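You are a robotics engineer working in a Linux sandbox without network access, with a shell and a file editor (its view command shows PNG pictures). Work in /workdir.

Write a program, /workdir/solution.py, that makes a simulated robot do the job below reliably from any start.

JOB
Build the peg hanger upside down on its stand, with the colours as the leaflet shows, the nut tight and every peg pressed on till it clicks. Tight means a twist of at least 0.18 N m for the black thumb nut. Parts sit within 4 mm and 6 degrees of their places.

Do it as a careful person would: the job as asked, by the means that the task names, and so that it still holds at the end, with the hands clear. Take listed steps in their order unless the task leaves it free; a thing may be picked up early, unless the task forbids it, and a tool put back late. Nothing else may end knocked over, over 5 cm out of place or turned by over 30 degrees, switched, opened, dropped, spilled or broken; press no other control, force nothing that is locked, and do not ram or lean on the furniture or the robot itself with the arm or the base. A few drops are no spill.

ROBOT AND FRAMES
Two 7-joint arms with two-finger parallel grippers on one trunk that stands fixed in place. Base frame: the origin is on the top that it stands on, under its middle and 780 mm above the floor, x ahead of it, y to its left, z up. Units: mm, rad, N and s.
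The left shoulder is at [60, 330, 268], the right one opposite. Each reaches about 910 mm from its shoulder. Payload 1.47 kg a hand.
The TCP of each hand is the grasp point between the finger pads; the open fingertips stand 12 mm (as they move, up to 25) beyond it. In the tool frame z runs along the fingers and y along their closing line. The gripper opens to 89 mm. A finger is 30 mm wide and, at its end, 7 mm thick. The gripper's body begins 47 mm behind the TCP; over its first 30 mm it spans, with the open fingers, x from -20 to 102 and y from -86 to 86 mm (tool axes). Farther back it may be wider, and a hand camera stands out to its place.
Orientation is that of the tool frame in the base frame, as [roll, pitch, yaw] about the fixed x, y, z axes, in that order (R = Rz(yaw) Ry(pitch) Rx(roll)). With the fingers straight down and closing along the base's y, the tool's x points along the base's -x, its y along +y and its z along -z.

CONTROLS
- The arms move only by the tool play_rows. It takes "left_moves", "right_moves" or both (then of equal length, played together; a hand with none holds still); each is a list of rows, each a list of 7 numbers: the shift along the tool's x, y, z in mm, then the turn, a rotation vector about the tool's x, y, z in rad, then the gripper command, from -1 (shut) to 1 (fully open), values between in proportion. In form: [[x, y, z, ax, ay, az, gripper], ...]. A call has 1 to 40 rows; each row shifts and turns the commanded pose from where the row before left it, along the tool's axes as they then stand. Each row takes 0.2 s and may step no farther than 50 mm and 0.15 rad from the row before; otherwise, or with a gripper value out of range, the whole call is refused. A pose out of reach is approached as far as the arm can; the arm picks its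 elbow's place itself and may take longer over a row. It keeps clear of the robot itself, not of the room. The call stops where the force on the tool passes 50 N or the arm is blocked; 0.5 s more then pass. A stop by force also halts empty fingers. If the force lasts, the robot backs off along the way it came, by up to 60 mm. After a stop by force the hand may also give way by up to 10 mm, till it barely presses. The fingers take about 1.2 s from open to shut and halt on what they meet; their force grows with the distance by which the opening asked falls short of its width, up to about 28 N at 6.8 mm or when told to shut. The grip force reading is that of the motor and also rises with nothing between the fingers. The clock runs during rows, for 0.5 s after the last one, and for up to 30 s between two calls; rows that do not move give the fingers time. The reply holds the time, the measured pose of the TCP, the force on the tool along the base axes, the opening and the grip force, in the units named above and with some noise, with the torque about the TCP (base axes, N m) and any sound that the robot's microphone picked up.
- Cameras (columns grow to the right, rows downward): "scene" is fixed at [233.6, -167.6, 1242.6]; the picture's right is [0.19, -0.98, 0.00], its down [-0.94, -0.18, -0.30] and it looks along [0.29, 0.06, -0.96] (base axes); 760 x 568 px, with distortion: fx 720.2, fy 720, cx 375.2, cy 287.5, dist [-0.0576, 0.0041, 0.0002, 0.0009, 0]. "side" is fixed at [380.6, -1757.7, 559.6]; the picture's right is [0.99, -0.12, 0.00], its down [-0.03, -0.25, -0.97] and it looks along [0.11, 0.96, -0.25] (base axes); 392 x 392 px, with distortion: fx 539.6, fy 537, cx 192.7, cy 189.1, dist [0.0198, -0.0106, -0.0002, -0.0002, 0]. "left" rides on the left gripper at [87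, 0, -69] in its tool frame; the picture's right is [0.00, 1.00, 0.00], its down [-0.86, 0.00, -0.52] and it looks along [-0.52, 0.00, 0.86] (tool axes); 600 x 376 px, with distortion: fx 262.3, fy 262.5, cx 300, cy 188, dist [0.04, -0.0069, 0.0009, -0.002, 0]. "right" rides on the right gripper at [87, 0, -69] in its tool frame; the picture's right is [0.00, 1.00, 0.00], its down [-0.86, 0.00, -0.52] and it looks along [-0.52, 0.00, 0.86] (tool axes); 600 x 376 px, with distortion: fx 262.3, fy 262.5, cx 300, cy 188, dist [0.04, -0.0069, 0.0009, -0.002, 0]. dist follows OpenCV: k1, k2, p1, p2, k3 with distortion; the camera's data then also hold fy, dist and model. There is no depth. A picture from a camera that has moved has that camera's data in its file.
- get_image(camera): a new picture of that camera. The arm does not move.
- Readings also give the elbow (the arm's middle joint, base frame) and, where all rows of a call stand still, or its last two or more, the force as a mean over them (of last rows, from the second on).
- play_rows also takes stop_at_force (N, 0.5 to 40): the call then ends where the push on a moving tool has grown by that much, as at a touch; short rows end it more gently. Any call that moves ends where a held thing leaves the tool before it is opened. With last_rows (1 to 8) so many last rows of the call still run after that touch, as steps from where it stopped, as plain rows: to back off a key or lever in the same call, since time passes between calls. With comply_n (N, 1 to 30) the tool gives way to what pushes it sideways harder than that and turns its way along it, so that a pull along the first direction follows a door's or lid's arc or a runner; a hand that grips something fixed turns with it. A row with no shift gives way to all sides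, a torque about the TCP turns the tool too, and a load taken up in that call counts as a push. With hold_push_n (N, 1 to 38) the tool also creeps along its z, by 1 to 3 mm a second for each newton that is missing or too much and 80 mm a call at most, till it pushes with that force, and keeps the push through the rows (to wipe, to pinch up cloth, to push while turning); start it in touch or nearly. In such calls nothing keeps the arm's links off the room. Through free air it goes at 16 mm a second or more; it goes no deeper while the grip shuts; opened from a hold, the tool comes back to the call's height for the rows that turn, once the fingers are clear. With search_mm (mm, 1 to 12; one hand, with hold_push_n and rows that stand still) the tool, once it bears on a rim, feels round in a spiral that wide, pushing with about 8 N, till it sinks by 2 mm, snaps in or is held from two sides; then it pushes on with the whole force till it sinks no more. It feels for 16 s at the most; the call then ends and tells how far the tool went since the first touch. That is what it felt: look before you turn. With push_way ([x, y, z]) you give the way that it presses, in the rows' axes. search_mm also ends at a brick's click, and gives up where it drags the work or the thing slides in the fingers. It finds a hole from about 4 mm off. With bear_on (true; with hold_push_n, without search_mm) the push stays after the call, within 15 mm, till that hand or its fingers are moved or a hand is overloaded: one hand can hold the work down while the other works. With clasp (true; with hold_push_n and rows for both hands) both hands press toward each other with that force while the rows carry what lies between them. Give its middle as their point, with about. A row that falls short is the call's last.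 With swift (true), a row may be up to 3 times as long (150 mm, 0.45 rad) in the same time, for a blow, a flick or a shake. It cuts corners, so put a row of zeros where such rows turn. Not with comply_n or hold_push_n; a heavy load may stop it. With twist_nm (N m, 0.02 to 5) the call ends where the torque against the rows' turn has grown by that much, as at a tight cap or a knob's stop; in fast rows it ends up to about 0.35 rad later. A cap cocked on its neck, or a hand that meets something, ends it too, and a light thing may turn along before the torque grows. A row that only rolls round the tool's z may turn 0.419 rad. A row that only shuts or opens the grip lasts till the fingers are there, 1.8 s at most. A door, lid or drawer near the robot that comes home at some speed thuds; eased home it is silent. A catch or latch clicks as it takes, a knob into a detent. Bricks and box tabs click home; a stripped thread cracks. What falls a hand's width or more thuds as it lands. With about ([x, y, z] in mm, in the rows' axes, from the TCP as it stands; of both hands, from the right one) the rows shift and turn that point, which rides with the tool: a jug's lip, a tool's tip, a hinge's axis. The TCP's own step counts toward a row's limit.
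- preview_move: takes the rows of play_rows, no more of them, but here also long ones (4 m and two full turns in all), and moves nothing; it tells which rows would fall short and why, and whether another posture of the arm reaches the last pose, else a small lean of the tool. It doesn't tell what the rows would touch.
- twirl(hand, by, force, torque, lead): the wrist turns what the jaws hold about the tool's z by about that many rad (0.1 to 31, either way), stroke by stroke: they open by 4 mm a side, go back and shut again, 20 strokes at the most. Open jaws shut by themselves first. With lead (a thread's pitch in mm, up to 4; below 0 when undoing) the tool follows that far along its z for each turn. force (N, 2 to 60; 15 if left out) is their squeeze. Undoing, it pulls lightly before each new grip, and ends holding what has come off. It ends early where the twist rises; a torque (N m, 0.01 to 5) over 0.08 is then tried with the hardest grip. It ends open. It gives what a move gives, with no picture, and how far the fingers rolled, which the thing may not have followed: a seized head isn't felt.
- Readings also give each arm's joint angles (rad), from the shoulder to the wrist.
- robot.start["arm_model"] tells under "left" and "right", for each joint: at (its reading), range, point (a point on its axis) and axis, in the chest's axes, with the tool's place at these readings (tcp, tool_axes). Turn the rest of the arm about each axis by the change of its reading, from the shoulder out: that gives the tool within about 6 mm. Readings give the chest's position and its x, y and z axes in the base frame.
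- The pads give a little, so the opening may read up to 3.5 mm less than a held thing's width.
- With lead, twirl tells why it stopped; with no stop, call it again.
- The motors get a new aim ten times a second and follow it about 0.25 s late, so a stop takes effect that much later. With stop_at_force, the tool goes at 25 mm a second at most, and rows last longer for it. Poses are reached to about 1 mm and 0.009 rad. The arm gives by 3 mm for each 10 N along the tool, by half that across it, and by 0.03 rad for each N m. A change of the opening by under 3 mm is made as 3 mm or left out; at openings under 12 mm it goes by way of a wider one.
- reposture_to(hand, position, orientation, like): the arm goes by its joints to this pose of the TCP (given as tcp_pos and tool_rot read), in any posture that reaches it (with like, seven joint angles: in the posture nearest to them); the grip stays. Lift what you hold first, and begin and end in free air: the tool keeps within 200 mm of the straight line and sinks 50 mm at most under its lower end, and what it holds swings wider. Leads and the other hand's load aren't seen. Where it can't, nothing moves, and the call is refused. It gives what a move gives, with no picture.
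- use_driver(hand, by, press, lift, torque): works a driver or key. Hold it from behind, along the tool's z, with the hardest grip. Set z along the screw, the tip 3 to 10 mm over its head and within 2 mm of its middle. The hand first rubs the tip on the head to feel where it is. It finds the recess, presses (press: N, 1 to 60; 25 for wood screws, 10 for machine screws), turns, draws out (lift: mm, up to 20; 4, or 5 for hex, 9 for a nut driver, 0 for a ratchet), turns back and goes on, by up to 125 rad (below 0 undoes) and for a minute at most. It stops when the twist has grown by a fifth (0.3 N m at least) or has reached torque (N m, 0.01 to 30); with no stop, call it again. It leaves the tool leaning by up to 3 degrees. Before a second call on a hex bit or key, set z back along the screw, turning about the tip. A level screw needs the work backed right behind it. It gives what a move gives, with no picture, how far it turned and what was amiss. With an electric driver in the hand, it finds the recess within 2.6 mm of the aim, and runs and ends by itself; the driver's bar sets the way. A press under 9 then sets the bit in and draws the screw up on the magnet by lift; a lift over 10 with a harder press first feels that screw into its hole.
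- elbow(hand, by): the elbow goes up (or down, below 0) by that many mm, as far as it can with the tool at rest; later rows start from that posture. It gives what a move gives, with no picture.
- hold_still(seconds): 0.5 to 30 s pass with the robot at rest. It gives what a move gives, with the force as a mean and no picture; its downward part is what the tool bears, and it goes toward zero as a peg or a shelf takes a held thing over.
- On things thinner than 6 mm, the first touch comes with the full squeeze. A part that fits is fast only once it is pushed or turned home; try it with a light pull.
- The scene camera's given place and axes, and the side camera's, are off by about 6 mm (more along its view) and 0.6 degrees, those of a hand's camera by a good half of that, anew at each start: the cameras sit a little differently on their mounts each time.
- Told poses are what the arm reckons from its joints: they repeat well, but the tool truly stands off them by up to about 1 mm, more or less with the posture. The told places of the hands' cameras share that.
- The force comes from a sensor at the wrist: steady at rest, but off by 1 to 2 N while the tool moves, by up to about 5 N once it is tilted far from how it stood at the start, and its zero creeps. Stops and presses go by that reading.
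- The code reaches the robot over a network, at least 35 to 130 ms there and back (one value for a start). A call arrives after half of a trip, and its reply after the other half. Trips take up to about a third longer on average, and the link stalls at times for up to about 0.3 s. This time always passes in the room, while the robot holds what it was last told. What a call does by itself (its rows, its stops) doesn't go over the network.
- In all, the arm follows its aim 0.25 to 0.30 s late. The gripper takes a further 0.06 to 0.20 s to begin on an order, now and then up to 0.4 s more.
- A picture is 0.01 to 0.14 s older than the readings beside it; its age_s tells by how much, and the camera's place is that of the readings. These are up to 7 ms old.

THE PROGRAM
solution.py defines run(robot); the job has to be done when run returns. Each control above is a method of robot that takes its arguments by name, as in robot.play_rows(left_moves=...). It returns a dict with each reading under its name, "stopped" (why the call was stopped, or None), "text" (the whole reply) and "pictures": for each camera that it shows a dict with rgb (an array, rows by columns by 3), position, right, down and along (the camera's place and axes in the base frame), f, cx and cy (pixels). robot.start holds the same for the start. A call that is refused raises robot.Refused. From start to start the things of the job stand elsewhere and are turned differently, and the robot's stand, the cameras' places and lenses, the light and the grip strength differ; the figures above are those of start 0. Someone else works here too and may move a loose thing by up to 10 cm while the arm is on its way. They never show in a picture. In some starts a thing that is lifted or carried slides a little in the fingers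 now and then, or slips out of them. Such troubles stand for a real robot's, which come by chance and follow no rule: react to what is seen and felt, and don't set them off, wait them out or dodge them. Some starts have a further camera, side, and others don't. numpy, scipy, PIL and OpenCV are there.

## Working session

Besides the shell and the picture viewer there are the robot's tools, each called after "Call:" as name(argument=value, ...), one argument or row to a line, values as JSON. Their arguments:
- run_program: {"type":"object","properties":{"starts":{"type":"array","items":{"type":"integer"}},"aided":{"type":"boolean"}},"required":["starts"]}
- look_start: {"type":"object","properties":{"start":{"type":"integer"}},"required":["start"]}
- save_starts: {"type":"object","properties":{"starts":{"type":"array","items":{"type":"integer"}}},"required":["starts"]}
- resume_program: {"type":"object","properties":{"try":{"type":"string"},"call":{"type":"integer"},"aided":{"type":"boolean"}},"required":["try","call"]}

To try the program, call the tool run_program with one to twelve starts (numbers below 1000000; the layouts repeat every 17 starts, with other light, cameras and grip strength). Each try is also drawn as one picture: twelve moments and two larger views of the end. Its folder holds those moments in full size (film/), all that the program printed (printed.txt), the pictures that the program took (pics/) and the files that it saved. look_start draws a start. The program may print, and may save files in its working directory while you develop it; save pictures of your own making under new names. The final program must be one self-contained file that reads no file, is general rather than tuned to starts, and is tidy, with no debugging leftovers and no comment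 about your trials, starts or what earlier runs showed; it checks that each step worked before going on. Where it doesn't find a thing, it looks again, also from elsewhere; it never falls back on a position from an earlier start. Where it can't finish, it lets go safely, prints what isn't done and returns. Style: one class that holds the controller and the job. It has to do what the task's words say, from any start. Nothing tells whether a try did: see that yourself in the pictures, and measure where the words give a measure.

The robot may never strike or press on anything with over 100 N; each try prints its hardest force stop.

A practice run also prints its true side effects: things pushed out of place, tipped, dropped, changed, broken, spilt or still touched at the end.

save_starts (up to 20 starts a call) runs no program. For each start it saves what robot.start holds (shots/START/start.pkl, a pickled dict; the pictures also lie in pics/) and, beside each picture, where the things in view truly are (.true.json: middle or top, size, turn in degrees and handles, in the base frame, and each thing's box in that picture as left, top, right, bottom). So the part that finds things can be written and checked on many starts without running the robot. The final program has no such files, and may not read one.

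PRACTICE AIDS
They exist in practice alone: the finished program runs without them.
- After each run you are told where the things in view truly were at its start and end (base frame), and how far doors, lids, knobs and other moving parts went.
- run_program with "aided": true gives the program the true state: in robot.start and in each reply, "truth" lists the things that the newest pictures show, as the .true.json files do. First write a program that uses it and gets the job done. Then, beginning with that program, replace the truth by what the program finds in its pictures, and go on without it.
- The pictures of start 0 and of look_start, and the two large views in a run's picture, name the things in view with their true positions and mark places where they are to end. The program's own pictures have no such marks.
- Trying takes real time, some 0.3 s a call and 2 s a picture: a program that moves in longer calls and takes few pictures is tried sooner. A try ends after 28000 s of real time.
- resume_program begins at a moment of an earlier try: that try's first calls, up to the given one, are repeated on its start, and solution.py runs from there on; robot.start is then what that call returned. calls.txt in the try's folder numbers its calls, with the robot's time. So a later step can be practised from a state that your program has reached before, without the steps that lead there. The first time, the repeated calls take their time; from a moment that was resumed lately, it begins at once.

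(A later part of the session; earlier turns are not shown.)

Call:
run_program(
  starts=[116,306,307,308,310,311,312,314,315,316,317,318],
  aided=true,
)

```text
start 116: the program ran to its end; ended at 1448 s after 701 calls; force stops 0; side effects: none; picture: runs/036_start116/film.png
truly, at the start (base frame, mm): grey hanger arm middle [256.0, -149.0, 19.0], turned 45.0 degrees; grey hanger arm middle [381.0, -102.0, 19.0], turned -131.0 degrees; grey hanger arm middle [259.0, -322.0, 19.0], turned -66.0 degrees; grey hanger arm middle [419.0, -191.0, 19.0], turned -122.0 degrees; green clamp disc middle [287.0, -235.0, 13.0], turned -167.0 degrees; black thumb nut middle [490.0, -206.0, 16.0], turned 146.0 degrees; yellow swivel peg middle [689.0, 32.0, 39.0], turned 45.0 degrees; yellow swivel peg middle [732.0, 74.0, 39.0], turned 44.0 degrees; yellow swivel peg middle [774.0, 117.0, 39.0], turned 45.0 degrees; yellow swivel peg middle [640.0, 82.0, 39.0], turned 45.0 degrees; blue swivel peg middle [682.0, 124.0, 39.0], turned 45.0 degrees; blue swivel peg middle [725.0, 166.0, 39.0], turned 44.0 degrees; blue swivel peg middle [590.0, 132.0, 39.0], turned 45.0 degrees; blue swivel peg middle [633.0, 174.0, 39.0], turned 45.0 degrees; red swivel peg middle [676.0, 216.0, 39.0], turned 45.0 degrees; spray nozzle middle [404.0, 641.0, 199.0], turned to 90.0 degrees (shut 0.0, open 90.0)
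truly, at the end (base frame, mm): grey hanger arm middle [569.0, -38.0, 99.0], turned 0.0 degrees; grey hanger arm middle [489.0, -117.0, 99.0], turned -91.0 degrees; grey hanger arm middle [410.0, -37.0, 99.0], turned -180.0 degrees; grey hanger arm middle [490.0, 42.0, 99.0], turned 90.0 degrees; green clamp disc middle [490.0, -36.0, 105.0], turned -1.0 degrees; black thumb nut middle [490.0, -37.0, 115.0], turned 113.0 degrees; yellow swivel peg middle [564.0, -38.0, 131.0], turned 178.0 degrees; yellow swivel peg middle [415.0, -37.0, 131.0], turned 0.0 degrees; yellow swivel peg middle [489.0, -112.0, 131.0], turned -92.0 degrees; yellow swivel peg middle [490.0, 37.0, 131.0], turned 91.0 degrees; blue swivel peg middle [491.0, 95.0, 131.0], turned 91.0 degrees; blue swivel peg middle [622.0, -38.0, 131.0], turned 0.0 degrees; blue swivel peg middle [488.0, -170.0, 131.0], turned 88.0 degrees; blue swivel peg middle [357.0, -37.0, 131.0], turned 179.0 degrees; red swivel peg middle [490.0, -37.0, 154.0], turned 44.0 degrees; spray head middle [418.0, 593.0, 111.0], turned -73.0 degrees
truly, parts that move: spray nozzle turns from 0 (shut) to 90 (open) degrees: 90 at the start, 90 to 90 on the way, 90 at the end
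The yellow part slipped out of the fingers.
The peg hanger is built.
calls 652 pics 119 time 1447.5 cpu 49

start 306: the program ran to its end; ended at 1428 s after 665 calls; force stops 0; side effects: none; picture: runs/036_start306/film.png
truly, at the start (base frame, mm): grey hanger arm middle [337.0, -100.0, 19.0], turned 40.0 degrees; grey hanger arm middle [316.0, -219.0, 19.0], turned 25.0 degrees; grey hanger arm middle [331.0, -277.0, 19.0], turned 45.0 degrees; grey hanger arm middle [519.0, -176.0, 19.0], turned 55.0 degrees; green clamp disc middle [450.0, -135.0, 13.0], turned -34.0 degrees; black thumb nut middle [319.0, -397.0, 13.0], turned -111.0 degrees; yellow swivel peg middle [689.0, 32.0, 39.0], turned 45.0 degrees; yellow swivel peg middle [732.0, 74.0, 39.0], turned 44.0 degrees; yellow swivel peg middle [774.0, 117.0, 39.0], turned 44.0 degrees; yellow swivel peg middle [640.0, 82.0, 39.0], turned 45.0 degrees; blue swivel peg middle [682.0, 124.0, 39.0], turned 45.0 degrees; blue swivel peg middle [725.0, 166.0, 39.0], turned 44.0 degrees; blue swivel peg middle [590.0, 132.0, 39.0], turned 45.0 degrees; blue swivel peg middle [633.0, 174.0, 39.0], turned 45.0 degrees; red swivel peg middle [676.0, 216.0, 39.0], turned 45.0 degrees; spray nozzle middle [404.0, 641.0, 199.0], turned to 90.0 degrees (shut 0.0, open 90.0)
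truly, at the end (base frame, mm): grey hanger arm middle [569.0, -39.0, 99.0], turned -1.0 degrees; grey hanger arm middle [489.0, -118.0, 99.0], turned -90.0 degrees; grey hanger arm middle [409.0, -37.0, 99.0], turned 179.0 degrees; grey hanger arm middle [490.0, 42.0, 99.0], turned 89.0 degrees; green clamp disc middle [489.0, -38.0, 105.0], turned 102.0 degrees; black thumb nut middle [489.0, -38.0, 115.0], turned 140.0 degrees; yellow swivel peg middle [414.0, -37.0, 131.0], turned 0.0 degrees; yellow swivel peg middle [489.0, -113.0, 131.0], turned -90.0 degrees; yellow swivel peg middle [564.0, -39.0, 131.0], turned -1.0 degrees; yellow swivel peg middle [490.0, 37.0, 131.0], turned 90.0 degrees; blue swivel peg middle [356.0, -36.0, 131.0], turned 179.0 degrees; blue swivel peg middle [622.0, -40.0, 131.0], turned -1.0 degrees; blue swivel peg middle [489.0, -171.0, 131.0], turned -90.0 degrees; blue swivel peg middle [490.0, 95.0, 131.0], turned 90.0 degrees; red swivel peg middle [489.0, -38.0, 154.0], turned 45.0 degrees; spray head middle [418.0, 593.0, 111.0], turned -73.0 degrees
truly, parts that move: spray nozzle turns from 0 (shut) to 90 (open) degrees: 90 at the start, 90 to 90 on the way, 90 at the end
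The peg hanger is built.
calls 615 pics 119 time 1428.5 cpu 74

start 307: the program ran to its end; ended at 1454 s after 680 calls; force stops 0; side effects: none; picture: runs/036_start307/film.png
truly, at the start (base frame, mm): grey hanger arm middle [529.0, -149.0, 19.0], turned -80.0 degrees; grey hanger arm middle [267.0, -314.0, 19.0], turned -45.0 degrees; grey hanger arm middle [339.0, -127.0, 19.0], turned 52.0 degrees; grey hanger arm middle [361.0, -255.0, 19.0], turned 45.0 degrees; green clamp disc middle [372.0, -328.0, 13.0], turned 96.0 degrees; black thumb nut middle [472.0, -292.0, 16.0], turned 24.0 degrees; yellow swivel peg middle [689.0, 32.0, 39.0], turned 45.0 degrees; yellow swivel peg middle [732.0, 74.0, 39.0], turned 44.0 degrees; yellow swivel peg middle [774.0, 116.0, 39.0], turned 44.0 degrees; yellow swivel peg middle [640.0, 82.0, 39.0], turned 45.0 degrees; blue swivel peg middle [683.0, 124.0, 39.0], turned 45.0 degrees; blue swivel peg middle [725.0, 166.0, 39.0], turned 44.0 degrees; blue swivel peg middle [590.0, 132.0, 39.0], turned 45.0 degrees; blue swivel peg middle [633.0, 174.0, 39.0], turned 45.0 degrees; red swivel peg middle [676.0, 216.0, 39.0], turned 44.0 degrees; spray nozzle middle [404.0, 641.0, 199.0], turned to 90.0 degrees (shut 0.0, open 90.0)
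truly, at the end (base frame, mm): grey hanger arm middle [491.0, -116.0, 99.0], turned -90.0 degrees; grey hanger arm middle [570.0, -37.0, 99.0], turned 0.0 degrees; grey hanger arm middle [411.0, -37.0, 99.0], turned -180.0 degrees; grey hanger arm middle [491.0, 44.0, 99.0], turned 90.0 degrees; green clamp disc middle [491.0, -37.0, 105.0], turned -52.0 degrees; black thumb nut middle [491.0, -37.0, 115.0], turned 168.0 degrees; yellow swivel peg middle [416.0, -37.0, 131.0], turned 0.0 degrees; yellow swivel peg middle [490.0, -111.0, 131.0], turned -90.0 degrees; yellow swivel peg middle [565.0, -37.0, 131.0], turned 0.0 degrees; yellow swivel peg middle [491.0, 39.0, 131.0], turned 91.0 degrees; blue swivel peg middle [358.0, -37.0, 131.0], turned 180.0 degrees; blue swivel peg middle [623.0, -37.0, 131.0], turned 0.0 degrees; blue swivel peg middle [491.0, -169.0, 131.0], turned 89.0 degrees; blue swivel peg middle [491.0, 97.0, 131.0], turned 91.0 degrees; red swivel peg middle [491.0, -37.0, 154.0], turned 45.0 degrees; spray head middle [418.0, 593.0, 111.0], turned -73.0 degrees
truly, parts that move: spray nozzle turns from 0 (shut) to 90 (open) degrees: 90 at the start, 90 to 90 on the way, 90 at the end
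The arm part slipped out of the fingers.
The peg hanger is built.
calls 635 pics 119 time 1454.2 cpu 65

start 308: the program ran to its end; ended at 1320 s after 611 calls; force stops 0; side effects: none; picture: runs/036_start308/film.png
truly, at the start (base frame, mm): grey hanger arm middle [256.0, -149.0, 19.0], turned 45.0 degrees; grey hanger arm middle [311.0, -148.0, 19.0], turned 45.0 degrees; grey hanger arm middle [351.0, -248.0, 19.0], turned -179.0 degrees; grey hanger arm middle [490.0, -224.0, 19.0], turned 147.0 degrees; green clamp disc middle [302.0, -343.0, 13.0], turned -135.0 degrees; black thumb nut middle [385.0, -393.0, 16.0], turned 149.0 degrees; yellow swivel peg middle [689.0, 32.0, 39.0], turned 45.0 degrees; yellow swivel peg middle [732.0, 74.0, 39.0], turned 45.0 degrees; yellow swivel peg middle [774.0, 116.0, 39.0], turned 45.0 degrees; yellow swivel peg middle [640.0, 82.0, 39.0], turned 45.0 degrees; blue swivel peg middle [682.0, 124.0, 39.0], turned 45.0 degrees; blue swivel peg middle [725.0, 166.0, 39.0], turned 44.0 degrees; blue swivel peg middle [590.0, 132.0, 39.0], turned 45.0 degrees; blue swivel peg middle [633.0, 174.0, 39.0], turned 45.0 degrees; red swivel peg middle [676.0, 216.0, 39.0], turned 45.0 degrees; leaflet middle [334.0, 100.0, 138.0], turned 48.0 degrees
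truly, at the end (base frame, mm): grey hanger arm middle [569.0, -39.0, 99.0], turned -1.0 degrees; grey hanger arm middle [490.0, -117.0, 99.0], turned -90.0 degrees; grey hanger arm middle [409.0, -37.0, 99.0], turned 179.0 degrees; grey hanger arm middle [490.0, 42.0, 99.0], turned 90.0 degrees; green clamp disc middle [490.0, -38.0, 105.0], turned 66.0 degrees; black thumb nut middle [490.0, -38.0, 115.0], turned 12.0 degrees; yellow swivel peg middle [414.0, -37.0, 131.0], turned -1.0 degrees; yellow swivel peg middle [490.0, -112.0, 131.0], turned -90.0 degrees; yellow swivel peg middle [564.0, -39.0, 131.0], turned 0.0 degrees; yellow swivel peg middle [490.0, 37.0, 131.0], turned 90.0 degrees; blue swivel peg middle [356.0, -36.0, 131.0], turned 179.0 degrees; blue swivel peg middle [622.0, -39.0, 131.0], turned -1.0 degrees; blue swivel peg middle [490.0, -170.0, 131.0], turned 89.0 degrees; blue swivel peg middle [490.0, 95.0, 131.0], turned 91.0 degrees; red swivel peg middle [490.0, -38.0, 154.0], turned 44.0 degrees; purple spray bottle middle [419.0, 590.0, 81.0], turned -73.0 degrees
The peg hanger is built.
calls 576 pics 111 time 1320.2 cpu 49

start 310: the program ran to its end; ended at 1278 s after 585 calls; force stops 0; side effects: none; picture: runs/036_start310/film.png
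truly, at the start (base frame, mm): grey hanger arm middle [256.0, -149.0, 19.0], turned 45.0 degrees; grey hanger arm middle [315.0, -254.0, 19.0], turned -7.0 degrees; grey hanger arm middle [553.0, -187.0, 19.0], turned -160.0 degrees; grey hanger arm middle [447.0, -113.0, 19.0], turned -70.0 degrees; green clamp disc middle [367.0, -359.0, 13.0], turned -60.0 degrees; black thumb nut middle [481.0, -251.0, 16.0], turned 151.0 degrees; yellow swivel peg middle [689.0, 32.0, 39.0], turned 45.0 degrees; yellow swivel peg middle [732.0, 74.0, 39.0], turned 44.0 degrees; yellow swivel peg middle [774.0, 117.0, 39.0], turned 45.0 degrees; yellow swivel peg middle [640.0, 82.0, 39.0], turned 45.0 degrees; blue swivel peg middle [682.0, 124.0, 39.0], turned 45.0 degrees; blue swivel peg middle [725.0, 166.0, 39.0], turned 44.0 degrees; blue swivel peg middle [590.0, 132.0, 39.0], turned 45.0 degrees; blue swivel peg middle [633.0, 174.0, 39.0], turned 45.0 degrees; red swivel peg middle [676.0, 216.0, 39.0], turned 45.0 degrees; spray nozzle middle [404.0, 641.0, 199.0], turned to 90.0 degrees (shut 0.0, open 90.0)
truly, at the end (base frame, mm): grey hanger arm middle [570.0, -38.0, 99.0], turned 0.0 degrees; grey hanger arm middle [491.0, -117.0, 99.0], turned -89.0 degrees; grey hanger arm middle [491.0, 43.0, 99.0], turned 89.0 degrees; grey hanger arm middle [411.0, -37.0, 99.0], turned -179.0 degrees; green clamp disc middle [490.0, -37.0, 105.0], turned 1.0 degrees; black thumb nut middle [490.0, -37.0, 115.0], turned -65.0 degrees; yellow swivel peg middle [416.0, -37.0, 131.0], turned 0.0 degrees; yellow swivel peg middle [491.0, -112.0, 131.0], turned -90.0 degrees; yellow swivel peg middle [565.0, -38.0, 131.0], turned -1.0 degrees; yellow swivel peg middle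 [491.0, 38.0, 131.0], turned 89.0 degrees; blue swivel peg middle [492.0, 96.0, 131.0], turned 90.0 degrees; blue swivel peg middle [623.0, -38.0, 131.0], turned 0.0 degrees; blue swivel peg middle [358.0, -38.0, 131.0], turned -180.0 degrees; blue swivel peg middle [492.0, -170.0, 131.0], turned -90.0 degrees; red swivel peg middle [490.0, -37.0, 154.0], turned 45.0 degrees; spray head middle [418.0, 593.0, 111.0], turned -73.0 degrees
truly, parts that move: spray nozzle turns from 0 (shut) to 90 (open) degrees: 90 at the start, 90 to 90 on the way, 90 at the end
The peg hanger is built.
calls 551 pics 107 time 1278.1 cpu 44

start 311: the program ran to its end; ended at 1345 s after 603 calls; force stops 0; side effects: none; picture: runs/036_start311/film.png
truly, at the start (base frame, mm): grey hanger arm middle [256.0, -149.0, 19.0], turned 45.0 degrees; grey hanger arm middle [555.0, -156.0, 19.0], turned 19.0 degrees; grey hanger arm middle [262.0, -240.0, 19.0], turned -127.0 degrees; grey hanger arm middle [379.0, -215.0, 19.0], turned -158.0 degrees; green clamp disc middle [380.0, -392.0, 13.0], turned -82.0 degrees; black thumb nut middle [344.0, -115.0, 16.0], turned 28.0 degrees; yellow swivel peg middle [689.0, 32.0, 39.0], turned 45.0 degrees; yellow swivel peg middle [732.0, 74.0, 39.0], turned 44.0 degrees; yellow swivel peg middle [774.0, 117.0, 39.0], turned 45.0 degrees; yellow swivel peg middle [640.0, 82.0, 39.0], turned 45.0 degrees; blue swivel peg middle [682.0, 124.0, 39.0], turned 45.0 degrees; blue swivel peg middle [725.0, 166.0, 39.0], turned 44.0 degrees; blue swivel peg middle [590.0, 132.0, 39.0], turned 45.0 degrees; blue swivel peg middle [633.0, 174.0, 39.0], turned 45.0 degrees; red swivel peg middle [676.0, 216.0, 39.0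], turned 45.0 degrees; spray nozzle middle [404.0, 641.0, 199.0], turned to 90.0 degrees (shut 0.0, open 90.0)
truly, at the end (base frame, mm): grey hanger arm middle [570.0, -37.0, 99.0], turned 0.0 degrees; grey hanger arm middle [489.0, -117.0, 99.0], turned -91.0 degrees; grey hanger arm middle [410.0, -37.0, 99.0], turned 180.0 degrees; grey hanger arm middle [490.0, 42.0, 99.0], turned 90.0 degrees; green clamp disc middle [490.0, -37.0, 105.0], turned 11.0 degrees; black thumb nut middle [490.0, -38.0, 115.0], turned 65.0 degrees; yellow swivel peg middle [415.0, -37.0, 131.0], turned 0.0 degrees; yellow swivel peg middle [489.0, -112.0, 131.0], turned -92.0 degrees; yellow swivel peg middle [565.0, -37.0, 131.0], turned 0.0 degrees; yellow swivel peg middle [490.0, 37.0, 131.0], turned 90.0 degrees; blue swivel peg middle [490.0, 95.0, 131.0], turned 90.0 degrees; blue swivel peg middle [623.0, -37.0, 131.0], turned 0.0 degrees; blue swivel peg middle [489.0, -170.0, 131.0], turned 88.0 degrees; blue swivel peg middle [357.0, -37.0, 131.0], turned 179.0 degrees; red swivel peg middle [490.0, -38.0, 154.0], turned 45.0 degrees; spray head middle [418.0, 593.0, 111.0], turned -73.0 degrees
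truly, parts that move: spray nozzle turns from 0 (shut) to 90 (open) degrees: 90 at the start, 90 to 90 on the way, 90 at the end
The peg hanger is built.
calls 569 pics 108 time 1345.1 cpu 40

start 312: the program ran to its end; ended at 1760 s after 774 calls; force stops 0; side effects: none; picture: runs/036_start312/film.png
truly, at the start (base frame, mm): grey hanger arm middle [256.0, -293.0, 19.0], turned 36.0 degrees; grey hanger arm middle [376.0, -312.0, 19.0], turned 42.0 degrees; grey hanger arm middle [501.0, -236.0, 19.0], turned 168.0 degrees; grey hanger arm middle [396.0, -211.0, 19.0], turned -137.0 degrees; green clamp disc middle [390.0, -394.0, 13.0], turned -33.0 degrees; black thumb nut middle [416.0, -53.0, 16.0], turned 170.0 degrees; yellow swivel peg middle [689.0, 32.0, 39.0], turned 45.0 degrees; yellow swivel peg middle [732.0, 74.0, 39.0], turned 44.0 degrees; yellow swivel peg middle [774.0, 116.0, 39.0], turned 45.0 degrees; yellow swivel peg middle [640.0, 82.0, 39.0], turned 45.0 degrees; blue swivel peg middle [682.0, 124.0, 39.0], turned 45.0 degrees; blue swivel peg middle [725.0, 166.0, 39.0], turned 44.0 degrees; blue swivel peg middle [590.0, 132.0, 39.0], turned 45.0 degrees; blue swivel peg middle [633.0, 174.0, 39.0], turned 45.0 degrees; red swivel peg middle [676.0, 216.0, 39.0], turned 45.0 degrees; leaflet middle [335.0, 97.0, 138.0], turned 45.0 degrees
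truly, at the end (base frame, mm): grey hanger arm middle [489.0, -119.0, 99.0], turned -90.0 degrees; grey hanger arm middle [570.0, -39.0, 99.0], turned -1.0 degrees; grey hanger arm middle [491.0, 42.0, 99.0], turned 89.0 degrees; grey hanger arm middle [409.0, -37.0, 99.0], turned 179.0 degrees; green clamp disc middle [490.0, -38.0, 105.0], turned -24.0 degrees; black thumb nut middle [490.0, -38.0, 115.0], turned -142.0 degrees; yellow swivel peg middle [414.0, -37.0, 131.0], turned -1.0 degrees; yellow swivel peg middle [489.0, -114.0, 131.0], turned -92.0 degrees; yellow swivel peg middle [565.0, -39.0, 131.0], turned -1.0 degrees; yellow swivel peg middle [491.0, 37.0, 131.0], turned 89.0 degrees; blue swivel peg middle [492.0, 95.0, 131.0], turned 90.0 degrees; blue swivel peg middle [623.0, -40.0, 131.0], turned 0.0 degrees; blue swivel peg middle [356.0, -36.0, 131.0], turned 179.0 degrees; blue swivel peg middle [489.0, -172.0, 131.0], turned -91.0 degrees; red swivel peg middle [490.0, -38.0, 154.0], turned 44.0 degrees; spray head middle [418.0, 593.0, 111.0], turned -73.0 degrees
The blue part slipped out of the fingers.
Not done: arms not lined up.
calls 723 pics 135 time 1759.7 cpu 70

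start 314: the program ran to its end; ended at 1382 s after 611 calls; force stops 0; side effects: none; picture: runs/036_start314/film.png
truly, at the start (base frame, mm): grey hanger arm middle [242.0, -230.0, 19.0], turned -146.0 degrees; grey hanger arm middle [331.0, -377.0, 19.0], turned 123.0 degrees; grey hanger arm middle [411.0, -144.0, 19.0], turned -26.0 degrees; grey hanger arm middle [362.0, -255.0, 19.0], turned 45.0 degrees; green clamp disc middle [433.0, -328.0, 13.0], turned -90.0 degrees; black thumb nut middle [490.0, -210.0, 16.0], turned -79.0 degrees; yellow swivel peg middle [689.0, 32.0, 39.0], turned 45.0 degrees; yellow swivel peg middle [732.0, 74.0, 39.0], turned 45.0 degrees; yellow swivel peg middle [774.0, 117.0, 39.0], turned 45.0 degrees; yellow swivel peg middle [640.0, 82.0, 39.0], turned 45.0 degrees; blue swivel peg middle [682.0, 124.0, 39.0], turned 45.0 degrees; blue swivel peg middle [725.0, 166.0, 39.0], turned 44.0 degrees; blue swivel peg middle [590.0, 132.0, 39.0], turned 45.0 degrees; blue swivel peg middle [633.0, 174.0, 39.0], turned 45.0 degrees; red swivel peg middle [676.0, 216.0, 39.0], turned 45.0 degrees; spray nozzle middle [404.0, 641.0, 199.0], turned to 90.0 degrees (shut 0.0, open 90.0)
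truly, at the end (base frame, mm): grey hanger arm middle [489.0, -119.0, 99.0], turned -90.0 degrees; grey hanger arm middle [410.0, -39.0, 99.0], turned -180.0 degrees; grey hanger arm middle [491.0, 41.0, 99.0], turned 89.0 degrees; grey hanger arm middle [569.0, -40.0, 99.0], turned 0.0 degrees; green clamp disc middle [489.0, -40.0, 105.0], turned 147.0 degrees; black thumb nut middle [490.0, -39.0, 115.0], turned -44.0 degrees; yellow swivel peg middle [415.0, -39.0, 131.0], turned -1.0 degrees; yellow swivel peg middle [489.0, -114.0, 131.0], turned -92.0 degrees; yellow swivel peg middle [564.0, -40.0, 131.0], turned 0.0 degrees; yellow swivel peg middle [491.0, 36.0, 131.0], turned 90.0 degrees; blue swivel peg middle [491.0, 94.0, 131.0], turned 90.0 degrees; blue swivel peg middle [622.0, -41.0, 131.0], turned 1.0 degrees; blue swivel peg middle [357.0, -40.0, 131.0], turned 180.0 degrees; blue swivel peg middle [489.0, -172.0, 131.0], turned -91.0 degrees; red swivel peg middle [490.0, -39.0, 154.0], turned 44.0 degrees; spray head middle [418.0, 593.0, 111.0], turned -73.0 degrees
truly, parts that move: spray nozzle turns from 0 (shut) to 90 (open) degrees: 90 at the start, 90 to 90 on the way, 90 at the end
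The peg hanger is built.
calls 576 pics 110 time 1382.4 cpu 42

start 315: the program ran to its end; ended at 1336 s after 592 calls; force stops 0; side effects: none; picture: runs/036_start315/film.png
truly, at the start (base frame, mm): grey hanger arm middle [410.0, -307.0, 19.0], turned 88.0 degrees; grey hanger arm middle [403.0, -131.0, 19.0], turned -63.0 degrees; grey hanger arm middle [247.0, -303.0, 19.0], turned -62.0 degrees; grey hanger arm middle [546.0, -200.0, 19.0], turned -156.0 degrees; green clamp disc middle [327.0, -204.0, 13.0], turned -30.0 degrees; black thumb nut middle [265.0, -245.0, 16.0], turned -135.0 degrees; yellow swivel peg middle [689.0, 32.0, 39.0], turned 45.0 degrees; yellow swivel peg middle [732.0, 74.0, 39.0], turned 44.0 degrees; yellow swivel peg middle [774.0, 117.0, 39.0], turned 45.0 degrees; yellow swivel peg middle [640.0, 82.0, 39.0], turned 45.0 degrees; blue swivel peg middle [682.0, 124.0, 39.0], turned 45.0 degrees; blue swivel peg middle [725.0, 166.0, 39.0], turned 44.0 degrees; blue swivel peg middle [590.0, 132.0, 39.0], turned 45.0 degrees; blue swivel peg middle [633.0, 174.0, 39.0], turned 45.0 degrees; red swivel peg middle [676.0, 216.0, 39.0], turned 45.0 degrees; spray nozzle middle [404.0, 641.0, 199.0], turned to 90.0 degrees (shut 0.0, open 90.0)
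truly, at the end (base frame, mm): grey hanger arm middle [410.0, -37.0, 99.0], turned 180.0 degrees; grey hanger arm middle [491.0, -118.0, 99.0], turned -90.0 degrees; grey hanger arm middle [570.0, -37.0, 99.0], turned 1.0 degrees; grey hanger arm middle [492.0, 42.0, 99.0], turned 89.0 degrees; green clamp disc middle [491.0, -37.0, 105.0], turned 23.0 degrees; black thumb nut middle [491.0, -37.0, 115.0], turned -25.0 degrees; yellow swivel peg middle [415.0, -37.0, 131.0], turned -1.0 degrees; yellow swivel peg middle [491.0, -113.0, 131.0], turned -90.0 degrees; yellow swivel peg middle [565.0, -37.0, 131.0], turned 2.0 degrees; yellow swivel peg middle [491.0, 37.0, 131.0], turned 89.0 degrees; blue swivel peg middle [357.0, -37.0, 131.0], turned 179.0 degrees; blue swivel peg middle [623.0, -37.0, 131.0], turned 2.0 degrees; blue swivel peg middle [491.0, -171.0, 131.0], turned 91.0 degrees; blue swivel peg middle [492.0, 95.0, 131.0], turned 90.0 degrees; red swivel peg middle [491.0, -37.0, 154.0], turned 45.0 degrees; spray head middle [418.0, 593.0, 111.0], turned -73.0 degrees
truly, parts that move: spray nozzle turns from 0 (shut) to 90 (open) degrees: 90 at the start, 90 to 90 on the way, 90 at the end
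The peg hanger is built.
calls 559 pics 106 time 1335.6 cpu 43

start 316: the program ran to its end; ended at 1401 s after 636 calls; force stops 0; side effects: none; picture: runs/036_start316/film.png
truly, at the start (base frame, mm): grey hanger arm middle [256.0, -149.0, 19.0], turned 45.0 degrees; grey hanger arm middle [351.0, -120.0, 19.0], turned 30.0 degrees; grey hanger arm middle [325.0, -390.0, 19.0], turned -96.0 degrees; grey hanger arm middle [404.0, -240.0, 19.0], turned -18.0 degrees; green clamp disc middle [550.0, -118.0, 13.0], turned 122.0 degrees; black thumb nut middle [274.0, -223.0, 16.0], turned 170.0 degrees; yellow swivel peg middle [689.0, 32.0, 39.0], turned 45.0 degrees; yellow swivel peg middle [732.0, 74.0, 39.0], turned 44.0 degrees; yellow swivel peg middle [774.0, 117.0, 39.0], turned 45.0 degrees; yellow swivel peg middle [640.0, 82.0, 39.0], turned 45.0 degrees; blue swivel peg middle [682.0, 124.0, 39.0], turned 45.0 degrees; blue swivel peg middle [725.0, 166.0, 39.0], turned 44.0 degrees; blue swivel peg middle [590.0, 132.0, 39.0], turned 45.0 degrees; blue swivel peg middle [633.0, 174.0, 39.0], turned 45.0 degrees; red swivel peg middle [676.0, 216.0, 39.0], turned 45.0 degrees; leaflet middle [334.0, 100.0, 138.0], turned 47.0 degrees
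truly, at the end (base frame, mm): grey hanger arm middle [569.0, -37.0, 99.0], turned 1.0 degrees; grey hanger arm middle [491.0, -118.0, 99.0], turned -90.0 degrees; grey hanger arm middle [491.0, 42.0, 99.0], turned 89.0 degrees; grey hanger arm middle [410.0, -38.0, 99.0], turned -180.0 degrees; green clamp disc middle [490.0, -37.0, 105.0], turned -71.0 degrees; black thumb nut middle [490.0, -37.0, 115.0], turned -82.0 degrees; yellow swivel peg middle [415.0, -38.0, 131.0], turned -1.0 degrees; yellow swivel peg middle [491.0, -113.0, 131.0], turned -90.0 degrees; yellow swivel peg middle [564.0, -37.0, 131.0], turned 2.0 degrees; yellow swivel peg middle [491.0, 37.0, 131.0], turned 90.0 degrees; blue swivel peg middle [491.0, -171.0, 131.0], turned -90.0 degrees; blue swivel peg middle [622.0, -36.0, 131.0], turned 2.0 degrees; blue swivel peg middle [357.0, -38.0, 131.0], turned 179.0 degrees; blue swivel peg middle [491.0, 95.0, 131.0], turned 91.0 degrees; red swivel peg middle [490.0, -37.0, 154.0], turned 43.0 degrees; spray head middle [418.0, 593.0, 111.0], turned -73.0 degrees
The peg hanger is built.
calls 600 pics 112 time 1401.0 cpu 48

start 317: the program ran to its end; ended at 1308 s after 578 calls; force stops 0; side effects: none; picture: runs/036_start317/film.png
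truly, at the start (base frame, mm): grey hanger arm middle [256.0, -149.0, 19.0], turned 44.0 degrees; grey hanger arm middle [394.0, -117.0, 19.0], turned -66.0 degrees; grey hanger arm middle [277.0, -240.0, 19.0], turned 31.0 degrees; grey hanger arm middle [361.0, -255.0, 19.0], turned 45.0 degrees; green clamp disc middle [428.0, -349.0, 13.0], turned 97.0 degrees; black thumb nut middle [463.0, -214.0, 16.0], turned -116.0 degrees; yellow swivel peg middle [689.0, 32.0, 39.0], turned 45.0 degrees; yellow swivel peg middle [732.0, 74.0, 39.0], turned 44.0 degrees; yellow swivel peg middle [774.0, 117.0, 39.0], turned 45.0 degrees; yellow swivel peg middle [640.0, 82.0, 39.0], turned 45.0 degrees; blue swivel peg middle [682.0, 124.0, 39.0], turned 45.0 degrees; blue swivel peg middle [725.0, 166.0, 39.0], turned 44.0 degrees; blue swivel peg middle [590.0, 132.0, 39.0], turned 45.0 degrees; blue swivel peg middle [633.0, 174.0, 39.0], turned 45.0 degrees; red swivel peg middle [676.0, 216.0, 39.0], turned 45.0 degrees; leaflet middle [334.0, 101.0, 138.0], turned 48.0 degrees
truly, at the end (base frame, mm): grey hanger arm middle [569.0, -38.0, 99.0], turned -1.0 degrees; grey hanger arm middle [490.0, 42.0, 99.0], turned 90.0 degrees; grey hanger arm middle [490.0, -118.0, 99.0], turned -90.0 degrees; grey hanger arm middle [410.0, -38.0, 99.0], turned -180.0 degrees; green clamp disc middle [490.0, -37.0, 105.0], turned -67.0 degrees; black thumb nut middle [490.0, -38.0, 115.0], turned 52.0 degrees; yellow swivel peg middle [415.0, -38.0, 131.0], turned 0.0 degrees; yellow swivel peg middle [490.0, -113.0, 131.0], turned -91.0 degrees; yellow swivel peg middle [564.0, -38.0, 131.0], turned 0.0 degrees; yellow swivel peg middle [490.0, 37.0, 131.0], turned 90.0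 degrees; blue swivel peg middle [489.0, -171.0, 131.0], turned -92.0 degrees; blue swivel peg middle [622.0, -39.0, 131.0], turned -1.0 degrees; blue swivel peg middle [357.0, -38.0, 131.0], turned 180.0 degrees; blue swivel peg middle [490.0, 95.0, 131.0], turned 91.0 degrees; red swivel peg middle [490.0, -38.0, 154.0], turned 44.0 degrees; purple spray bottle middle [419.0, 590.0, 81.0], turned -73.0 degrees
The red part slipped out of the fingers.
The peg hanger is built.
calls 543 pics 106 time 1307.7 cpu 42

start 318: the program ran to its end; ended at 1327 s after 598 calls; force stops 0; side effects: none; picture: runs/036_start318/film.png
truly, at the start (base frame, mm): grey hanger arm middle [445.0, -113.0, 19.0], turned 164.0 degrees; grey hanger arm middle [291.0, -184.0, 19.0], turned 45.0 degrees; grey hanger arm middle [326.0, -220.0, 19.0], turned 45.0 degrees; grey hanger arm middle [299.0, -325.0, 19.0], turned -152.0 degrees; green clamp disc middle [367.0, -374.0, 13.0], turned -12.0 degrees; black thumb nut middle [524.0, -198.0, 16.0], turned -67.0 degrees; yellow swivel peg middle [689.0, 32.0, 39.0], turned 45.0 degrees; yellow swivel peg middle [732.0, 74.0, 39.0], turned 44.0 degrees; yellow swivel peg middle [774.0, 117.0, 39.0], turned 45.0 degrees; yellow swivel peg middle [640.0, 82.0, 39.0], turned 45.0 degrees; blue swivel peg middle [682.0, 124.0, 39.0], turned 45.0 degrees; blue swivel peg middle [725.0, 166.0, 39.0], turned 44.0 degrees; blue swivel peg middle [590.0, 132.0, 39.0], turned 45.0 degrees; blue swivel peg middle [633.0, 174.0, 39.0], turned 45.0 degrees; red swivel peg middle [676.0, 216.0, 39.0], turned 45.0 degrees; leaflet middle [334.0, 99.0, 138.0], turned 47.0 degrees
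truly, at the end (base frame, mm): grey hanger arm middle [571.0, -39.0, 99.0], turned -1.0 degrees; grey hanger arm middle [490.0, -118.0, 99.0], turned -90.0 degrees; grey hanger arm middle [411.0, -37.0, 99.0], turned 179.0 degrees; grey hanger arm middle [491.0, 42.0, 99.0], turned 90.0 degrees; green clamp disc middle [491.0, -37.0, 105.0], turned 66.0 degrees; black thumb nut middle [491.0, -37.0, 115.0], turned 70.0 degrees; yellow swivel peg middle [416.0, -37.0, 131.0], turned -1.0 degrees; yellow swivel peg middle [491.0, -113.0, 131.0], turned -91.0 degrees; yellow swivel peg middle [566.0, -39.0, 131.0], turned -1.0 degrees; yellow swivel peg middle [491.0, 37.0, 131.0], turned 90.0 degrees; blue swivel peg middle [358.0, -36.0, 131.0], turned 179.0 degrees; blue swivel peg middle [624.0, -39.0, 131.0], turned -1.0 degrees; blue swivel peg middle [490.0, -171.0, 131.0], turned 89.0 degrees; blue swivel peg middle [491.0, 95.0, 131.0], turned 91.0 degrees; red swivel peg middle [491.0, -37.0, 154.0], turned 44.0 degrees; purple spray bottle middle [419.0, 590.0, 81.0], turned -73.0 degrees
The peg hanger is built.
calls 565 pics 107 time 1326.8 cpu 45
```

```bash
cd /workdir/dev; python sm.py 036 | sed -E 's/\| (arm|disc|nut|red|yellow|blue)@[0-9]+: (~ )?L-?[0-9]+( snap[0-9]+)? //g' | cut -c1-1100; grep -h -c "leant" /workdir/runs/036*/trace.txt | tr '\n' ' '
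```

```text
== 036_start116 The yellow part slipped out of the fingers. / The peg hanger is built. / calls 652 pics 119 time 1447.5 cpu 49
~ ~ ~ at stand [0.39 0.68 0.61] | arm@84: PUT_ASIDE@94 L0 L5 f4 | arm@134: EASE L-0 | arm@160: EASE nohub L4 f5 | nut@212: SLID(0.21/0.44 d[-0.1, 0.6, 4.8]) L-6 BAD[#231 s end (1 is at the shoulder); short by 2.0 mm and 0.087 rad)] BAD[#232 s end (1 is at the shoulder); short by 2.0 mm and 0.122 rad)] BAD[#233 ts end (1 is at the shoulder); short by 2.0 mm and 0.14 rad)] BAD[#234 ts end (1 is at the shoulder); short by 2.0 mm and 0.14 rad)] SLID(0.10/0.48 d[-0.5, -0.1, 2.8]) nohub L2 | straight@248: [1.6 0.4 1.2 2.1] -[-1.4 -0. ] [ 1.7 0.3 1.4 -0.3] -[-1.6 -0.1] [ 0.2 0.5 1.2 -0.5] -[-1.5 -0.1] [ 0.3 0.5 -0.3 -0.5] -[-1.4 -0.1] T true-2 -2 -2 -3 h[-2.0] | tighten@289: twistTrue | yellow@383: thud0 STOP[#394  the held thing left the tool; the commanded ] TRAVELFAIL HUNT@394 L0 snap18 | yellow@461: NG g(c190,pt70) PUT_ASIDE@471 L-0 ~ g(c82,p-44) L7 f7 snap20 | blue@515: ~ SLID(0.38/1.00 d[0.6, 0.6, -0.4]) L2 snap21 | straight@637: [-1.8 0.6 -0.4 -0.2] -[0.4 0.1] [-0.2 0.6 -0.4 -0.3] -[-0.1 0.5] T true0 0 -1 0 h[0.0] ~
== 036_start306 The peg hanger is built. / calls 615 pics 119 time 1428.5 cpu 74
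~ ~ ~ at stand [-0.79  0.16  1.16] HUNT@55 PUT_ASIDE@72 L-0 PUT_ASIDE@94 L0 | arm@157: g(c34,p-10) nohub L-1 | arm@182: g(c34,p-10) L4 f5 | nut@233: PICKFAIL PICKFAIL PICKFAIL PICKFAIL HUNT@246 NG g(c130,pt70) PUT_ASIDE@261 SLID(0.27/0.58 d[0.1, -0.8, -1.3]) L2 NG PICKFAIL L-1 | straight@305: [-0.6 -0.1 0.5 -0.3] -[-0.7 0.4] T true-3 -2 -2 -3 h[0.0] | tighten@305: twistTrue | straight@614: [-0.5 -0.4 0.2 -0.7] -[-1.8 0.3] T true-1 -1 0 -1 h[0.0] ~
== 036_start307 The arm part slipped out of the fingers. / The peg hanger is built. / calls 635 pics 119 time 1454.2 cpu 65
~ ~ ~ at stand [-0.82  0.37  0.9 ] | arm@52: PUT_ASIDE@62 L0 PUT_ASIDE@85 L0 EASE STOP[#109  the held thing left the tool; the commanded ] PICKFAIL HUNT@110 nohub L-1 f6 | arm@171: g(c38,p10) L-1 | arm@196: NG NG ~ NG g(c144,pt90) PUT_ASIDE@207 L-5 HUNT@219 ~ EASE L-0 f22 f7 | straight@304: [-1. 0.8 1. -0.2] -[0.4 0.3] [-0.8 0.7 0. -0.2] -[ 0.9 -0.1] T true-3 -2 -2 -3 h[1.0] | tighten@317: twistTrue | straight@620: [-2.4 0.6 0.5 0.1] -[0. 0.1] [-0.2 0.4 0.4 -0. ] -[0.3 0.2] T true0 0 0 0 h[0.0] ~
== 036_start308 The peg hanger is built. / calls 576 pics 111 time 1320.2 cpu 49
~ ~ ~ at stand [-0.01  1.24  1.42] | arm@78: PICKFAIL L-1 | arm@113: g(c31,p-0) nohub L-1 | arm@138: NG g(c136,pt90) PICKFAIL EASE nohub L-1 f21 f6 | straight@229: [ 1.7 2.5 0.8 -0.6] -[-0.3 -0.3] [ 1.6 -0.1 0.9 -0.5] -[-0.5 -0.1] [-0.1 -0.2 0.9 -0.5] -[-0.8 -0.1] [ 0. -0.4 0. -0.5] -[-0.2 -0.4] T true-2 -3 -2 -3 h[1.0] | tighten@269: twistTrue | straight@575: [-0.1 -0.3 0.2 -0.7] -[-0.8 0.1] T true0 -1 0 -1 h[0.0] ~
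== 036_start310 The peg hanger is built. / calls 551 pics 107 time 1278.1 cpu 44
~ ~ ~ at stand [-0.57 -0.17  0.4 ] PUT_ASIDE@63 L-0 | arm@150: EASE L5 f5 | straight@227: [-0.4 0.1 0.8 -0.5] -[-0.5 0.2] T true-3 -2 -1 -3 h[0.0] | tighten@227: twistTrue | straight@524: [-1.3 0.1 0.2 -0.8] -[0.2 0. ] [-1.3 0.1 0.2 -0.8] -[-0.2 -0.2] [-0.7 0.7 0.8 -0.2] -[0.2 0.1] T true-1 1 1 0 h[0.0] ~
== 036_start311 The peg hanger is built. / calls 569 pics 108 time 1345.1 cpu 40
~ ~ ~ at stand [-1.19  0.47  0.57] | arm@106: nohub L4 f5 | arm@132: EASE nohub L4 f5 f20 | straight@208: [1. 0.9 0.3 2.4] -[-0.6 0.1] [1. 0.9 0.4 0.1] -[-0.7 0.3] [-0.2 0.9 0.3 0.1] -[-0.6 0.1] T true-2 -1 -2 -2 h[1.0] | tighten@234: twistTrue f4 snap22 | blue@447: SLID(0.52/1.00 d[-1.8, 0.1, 0.1]) L2 snap26 | straight@541: [-0.1 1.8 -0.7 0.1] -[-0.2 0.1] [-0.4 -0.1 -0.9 -0.1] -[-0. 0.8] [-0.3 0.1 -0.7 0. ] -[-0.3 0.5] T true0 0 -1 0 h[0.0] ~
== 036_start312 The blue part slipped out of the fingers. / Not done: arms not lined up. / calls 723 pics 135 time 1759.7 cpu 70
~ ~ ~ at stand [0.26 1.55 0.58] PUT_ASIDE@64 L-0 | arm@126: PICKFAIL L4 f5 | arm@159: g(c98,p14) PICKFAIL L4 f5 | disc@188: PICKFAIL L4 f4 f7 | straight@242: [ 1.4 0.8 3.4 -0.6] -[-1. -0.2] [ 1.5 0.5 -0. -0.6] -[-0.8 -0.4] [-0.2 0.5 0.1 -0.6] -[-1.1 -0.2] T true-2 -2 -2 -3 h[1.0] | tighten@268: twistTrue | blue@483: STOP[#493  the held thing left the tool; the commanded ] PICKFAIL HUNT@493 L5 f5 snap26 | straight@591: [-1.1 -0.4 1.5 -0.3] -[-0.5 -0.4] [-1.5 -1. -0.2 -0.8] -[-0.7 0.3] [-1.2 -0.5 0.1 -0.5] -[-0.8 -0.2] [-1.2 -0.5 0.1 -0.4] -[-0.7 -0.1] [-1.1 -0.4 0.2 -0.4] -[-1. -0.2] [-1.1 -0.6 0.1 -0.5] -[-1.1 -0. ] [-1. -0.5 0.2 -0.4] -[-1.1 -0.2] [-1.3 -0.9 -0.2 -0.8] -[-1. -0.1] [-0.9 -0.5 0.2 -0.4] -[-1. -0.2] [-1.2 -0.8 -0.1 -0.8] -[-0.9 -0.3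] [-1.2 -0.8 -0.1 -0.8] -[-1. -0.] F true-1 -1 0 -1 h[0.0] ~
== 036_start314 The peg hanger is built. / calls 576 pics 110 time 1382.4 cpu 42
~ ~ ~ at stand [ 0.73  0.53 -0.28] f5 | arm@133: g(c34,p-10) L4 f5 EASE | nut@185: nohub L6 f7 | straight@211: [1.6 0.7 1.5 0.2] -[-2.9 -0.9] [0.3 0.7 1.5 0.3] -[-2.8 -0.9] [ 0.5 0.9 -0.3 0.1] -[-2.5 -0.7] [ 0.5 0.1 -0.3 0.1] -[-2.5 -0.7] T true-2 -2 -2 -2 h[0.0] | tighten@250: twistTrue f5 snap17 | straight@547: [-1.7 -0.7 0.2 -1.9] -[-2. -1.3] [-0.7 0.3 1.1 -0.6] -[-1.5 -0.9] [-0.5 0.6 -0.2 -0.3] -[-1.6 -1.2] T true-1 0 0 0 h[0.0] ~
== 036_start315 The peg hanger is built. / calls 559 pics 106 time 1335.6 cpu 43
~ ~ ~ at stand [ 0.77 -1.29  1.53] | arm@130: EASE L4 f5 f22 | nut@183: nohub L-2 | straight@209: [0.1 0.8 1.5 0.9] -[-1.4 -0.2] [0.1 0.9 0.4 0.7] -[-1.2 -0. ] [ 0.3 -0.1 0.8 0.5] -[-0.5 0.4] T true-2 -2 -1 -2 h[0.0] | tighten@235: twistTrue | straight@545: [-1.4 -0.4 0.1 0.1] -[ 0. -0.5] [-0.8 0.3 0.7 0.7] -[-0. -0.5] T true-1 0 0 1 h[0.0] ~
== 036_start316 The peg hanger is built. / calls 600 pics 112 time 1401.0 cpu 48
~ ~ ~ at stand [-0.18 -0.75  2.06] f5 | arm@107: nohub L-0 | arm@132: EASE L-1 | straight@208: [ 0.5 -0.9 -0.9 -0.1] -[ 0.7 -0.3] T true-2 -3 -3 -2 h[1.0] | tighten@208: twistTrue f5 snap16 f6 snap22 | straight@521: [-1.8 -1. -0.6 -0.4] -[ 0.1 -0.4] [-1. -0.2 0.1 0.3] -[-0.2 -0.5] [-1.2 -0.4 -0.1 0.1] -[-0.2 -0.5] [-1. -0. 0.2 0.4] -[-0.6 -0.4] [-1.1 -0.1 0.2 0.4] -[-0.7 -0.1] [-1.1 -0.1 0.2 0.4] -[-0.7 -0.1] [-0.8 0.4 0.6 0.7] -[-0.4 -0.3] T true-1 0 0 1 h[0.0] ~
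== 036_start317 The red part slipped out of the fingers. / The peg hanger is built. / calls 543 pics 106 time 1307.7 cpu 42
~ ~ ~ at stand [0.24 0.02 0.07] | arm@103: g(c38,p-30) L-0 | arm@128: EASE nohub L-1 | straight@204: [-0.6 0.2 -0. 0.2] -[-0.7 -0.1] T true-3 -2 -2 -2 h[-2.0] | tighten@204: twistTrue | red@237: ~ thud-0 STOP[#249  the held thing left the tool; the commanded ] TRAVELFAIL HUNT@249 L1 snap21 f0 f1 snap24 | straight@528: [-1.7 0.9 0.1 -0.4] -[-0.3 -0.2] [-0.2 0.7 -0.1 -0.5] -[-0.2 -0.1] T true0 0 0 -1 h[0.0] ~
== 036_start318 The peg hanger is built. / calls 565 pics 107 time 1326.8 cpu 45
~ ~ ~ at stand [ 0.26 -0.03  0.69] g(c33,p0) PUT_ASIDE@62 L0 f5 | arm@124: g(c34,p-10) L7 f7 | arm@150: g(c30,p10) L-0 f21 | straight@226: [0.4 0. 0.3 0.1] -[0.4 0.2] T true-2 -2 -2 -2 h[0.0] | tighten@226: twistFalse twistFalse twistTrue | straight@551: [-0.5 -0.8 -0.6 -1.1] -[-0.8 -0.4] [-0. -0.3 -0.1 -0.6] -[ 0.1 -0.6] T true0 -1 0 -1 h[0.0] ~
0 0 0 0 0 0 0 0 0 0 0 0 
```

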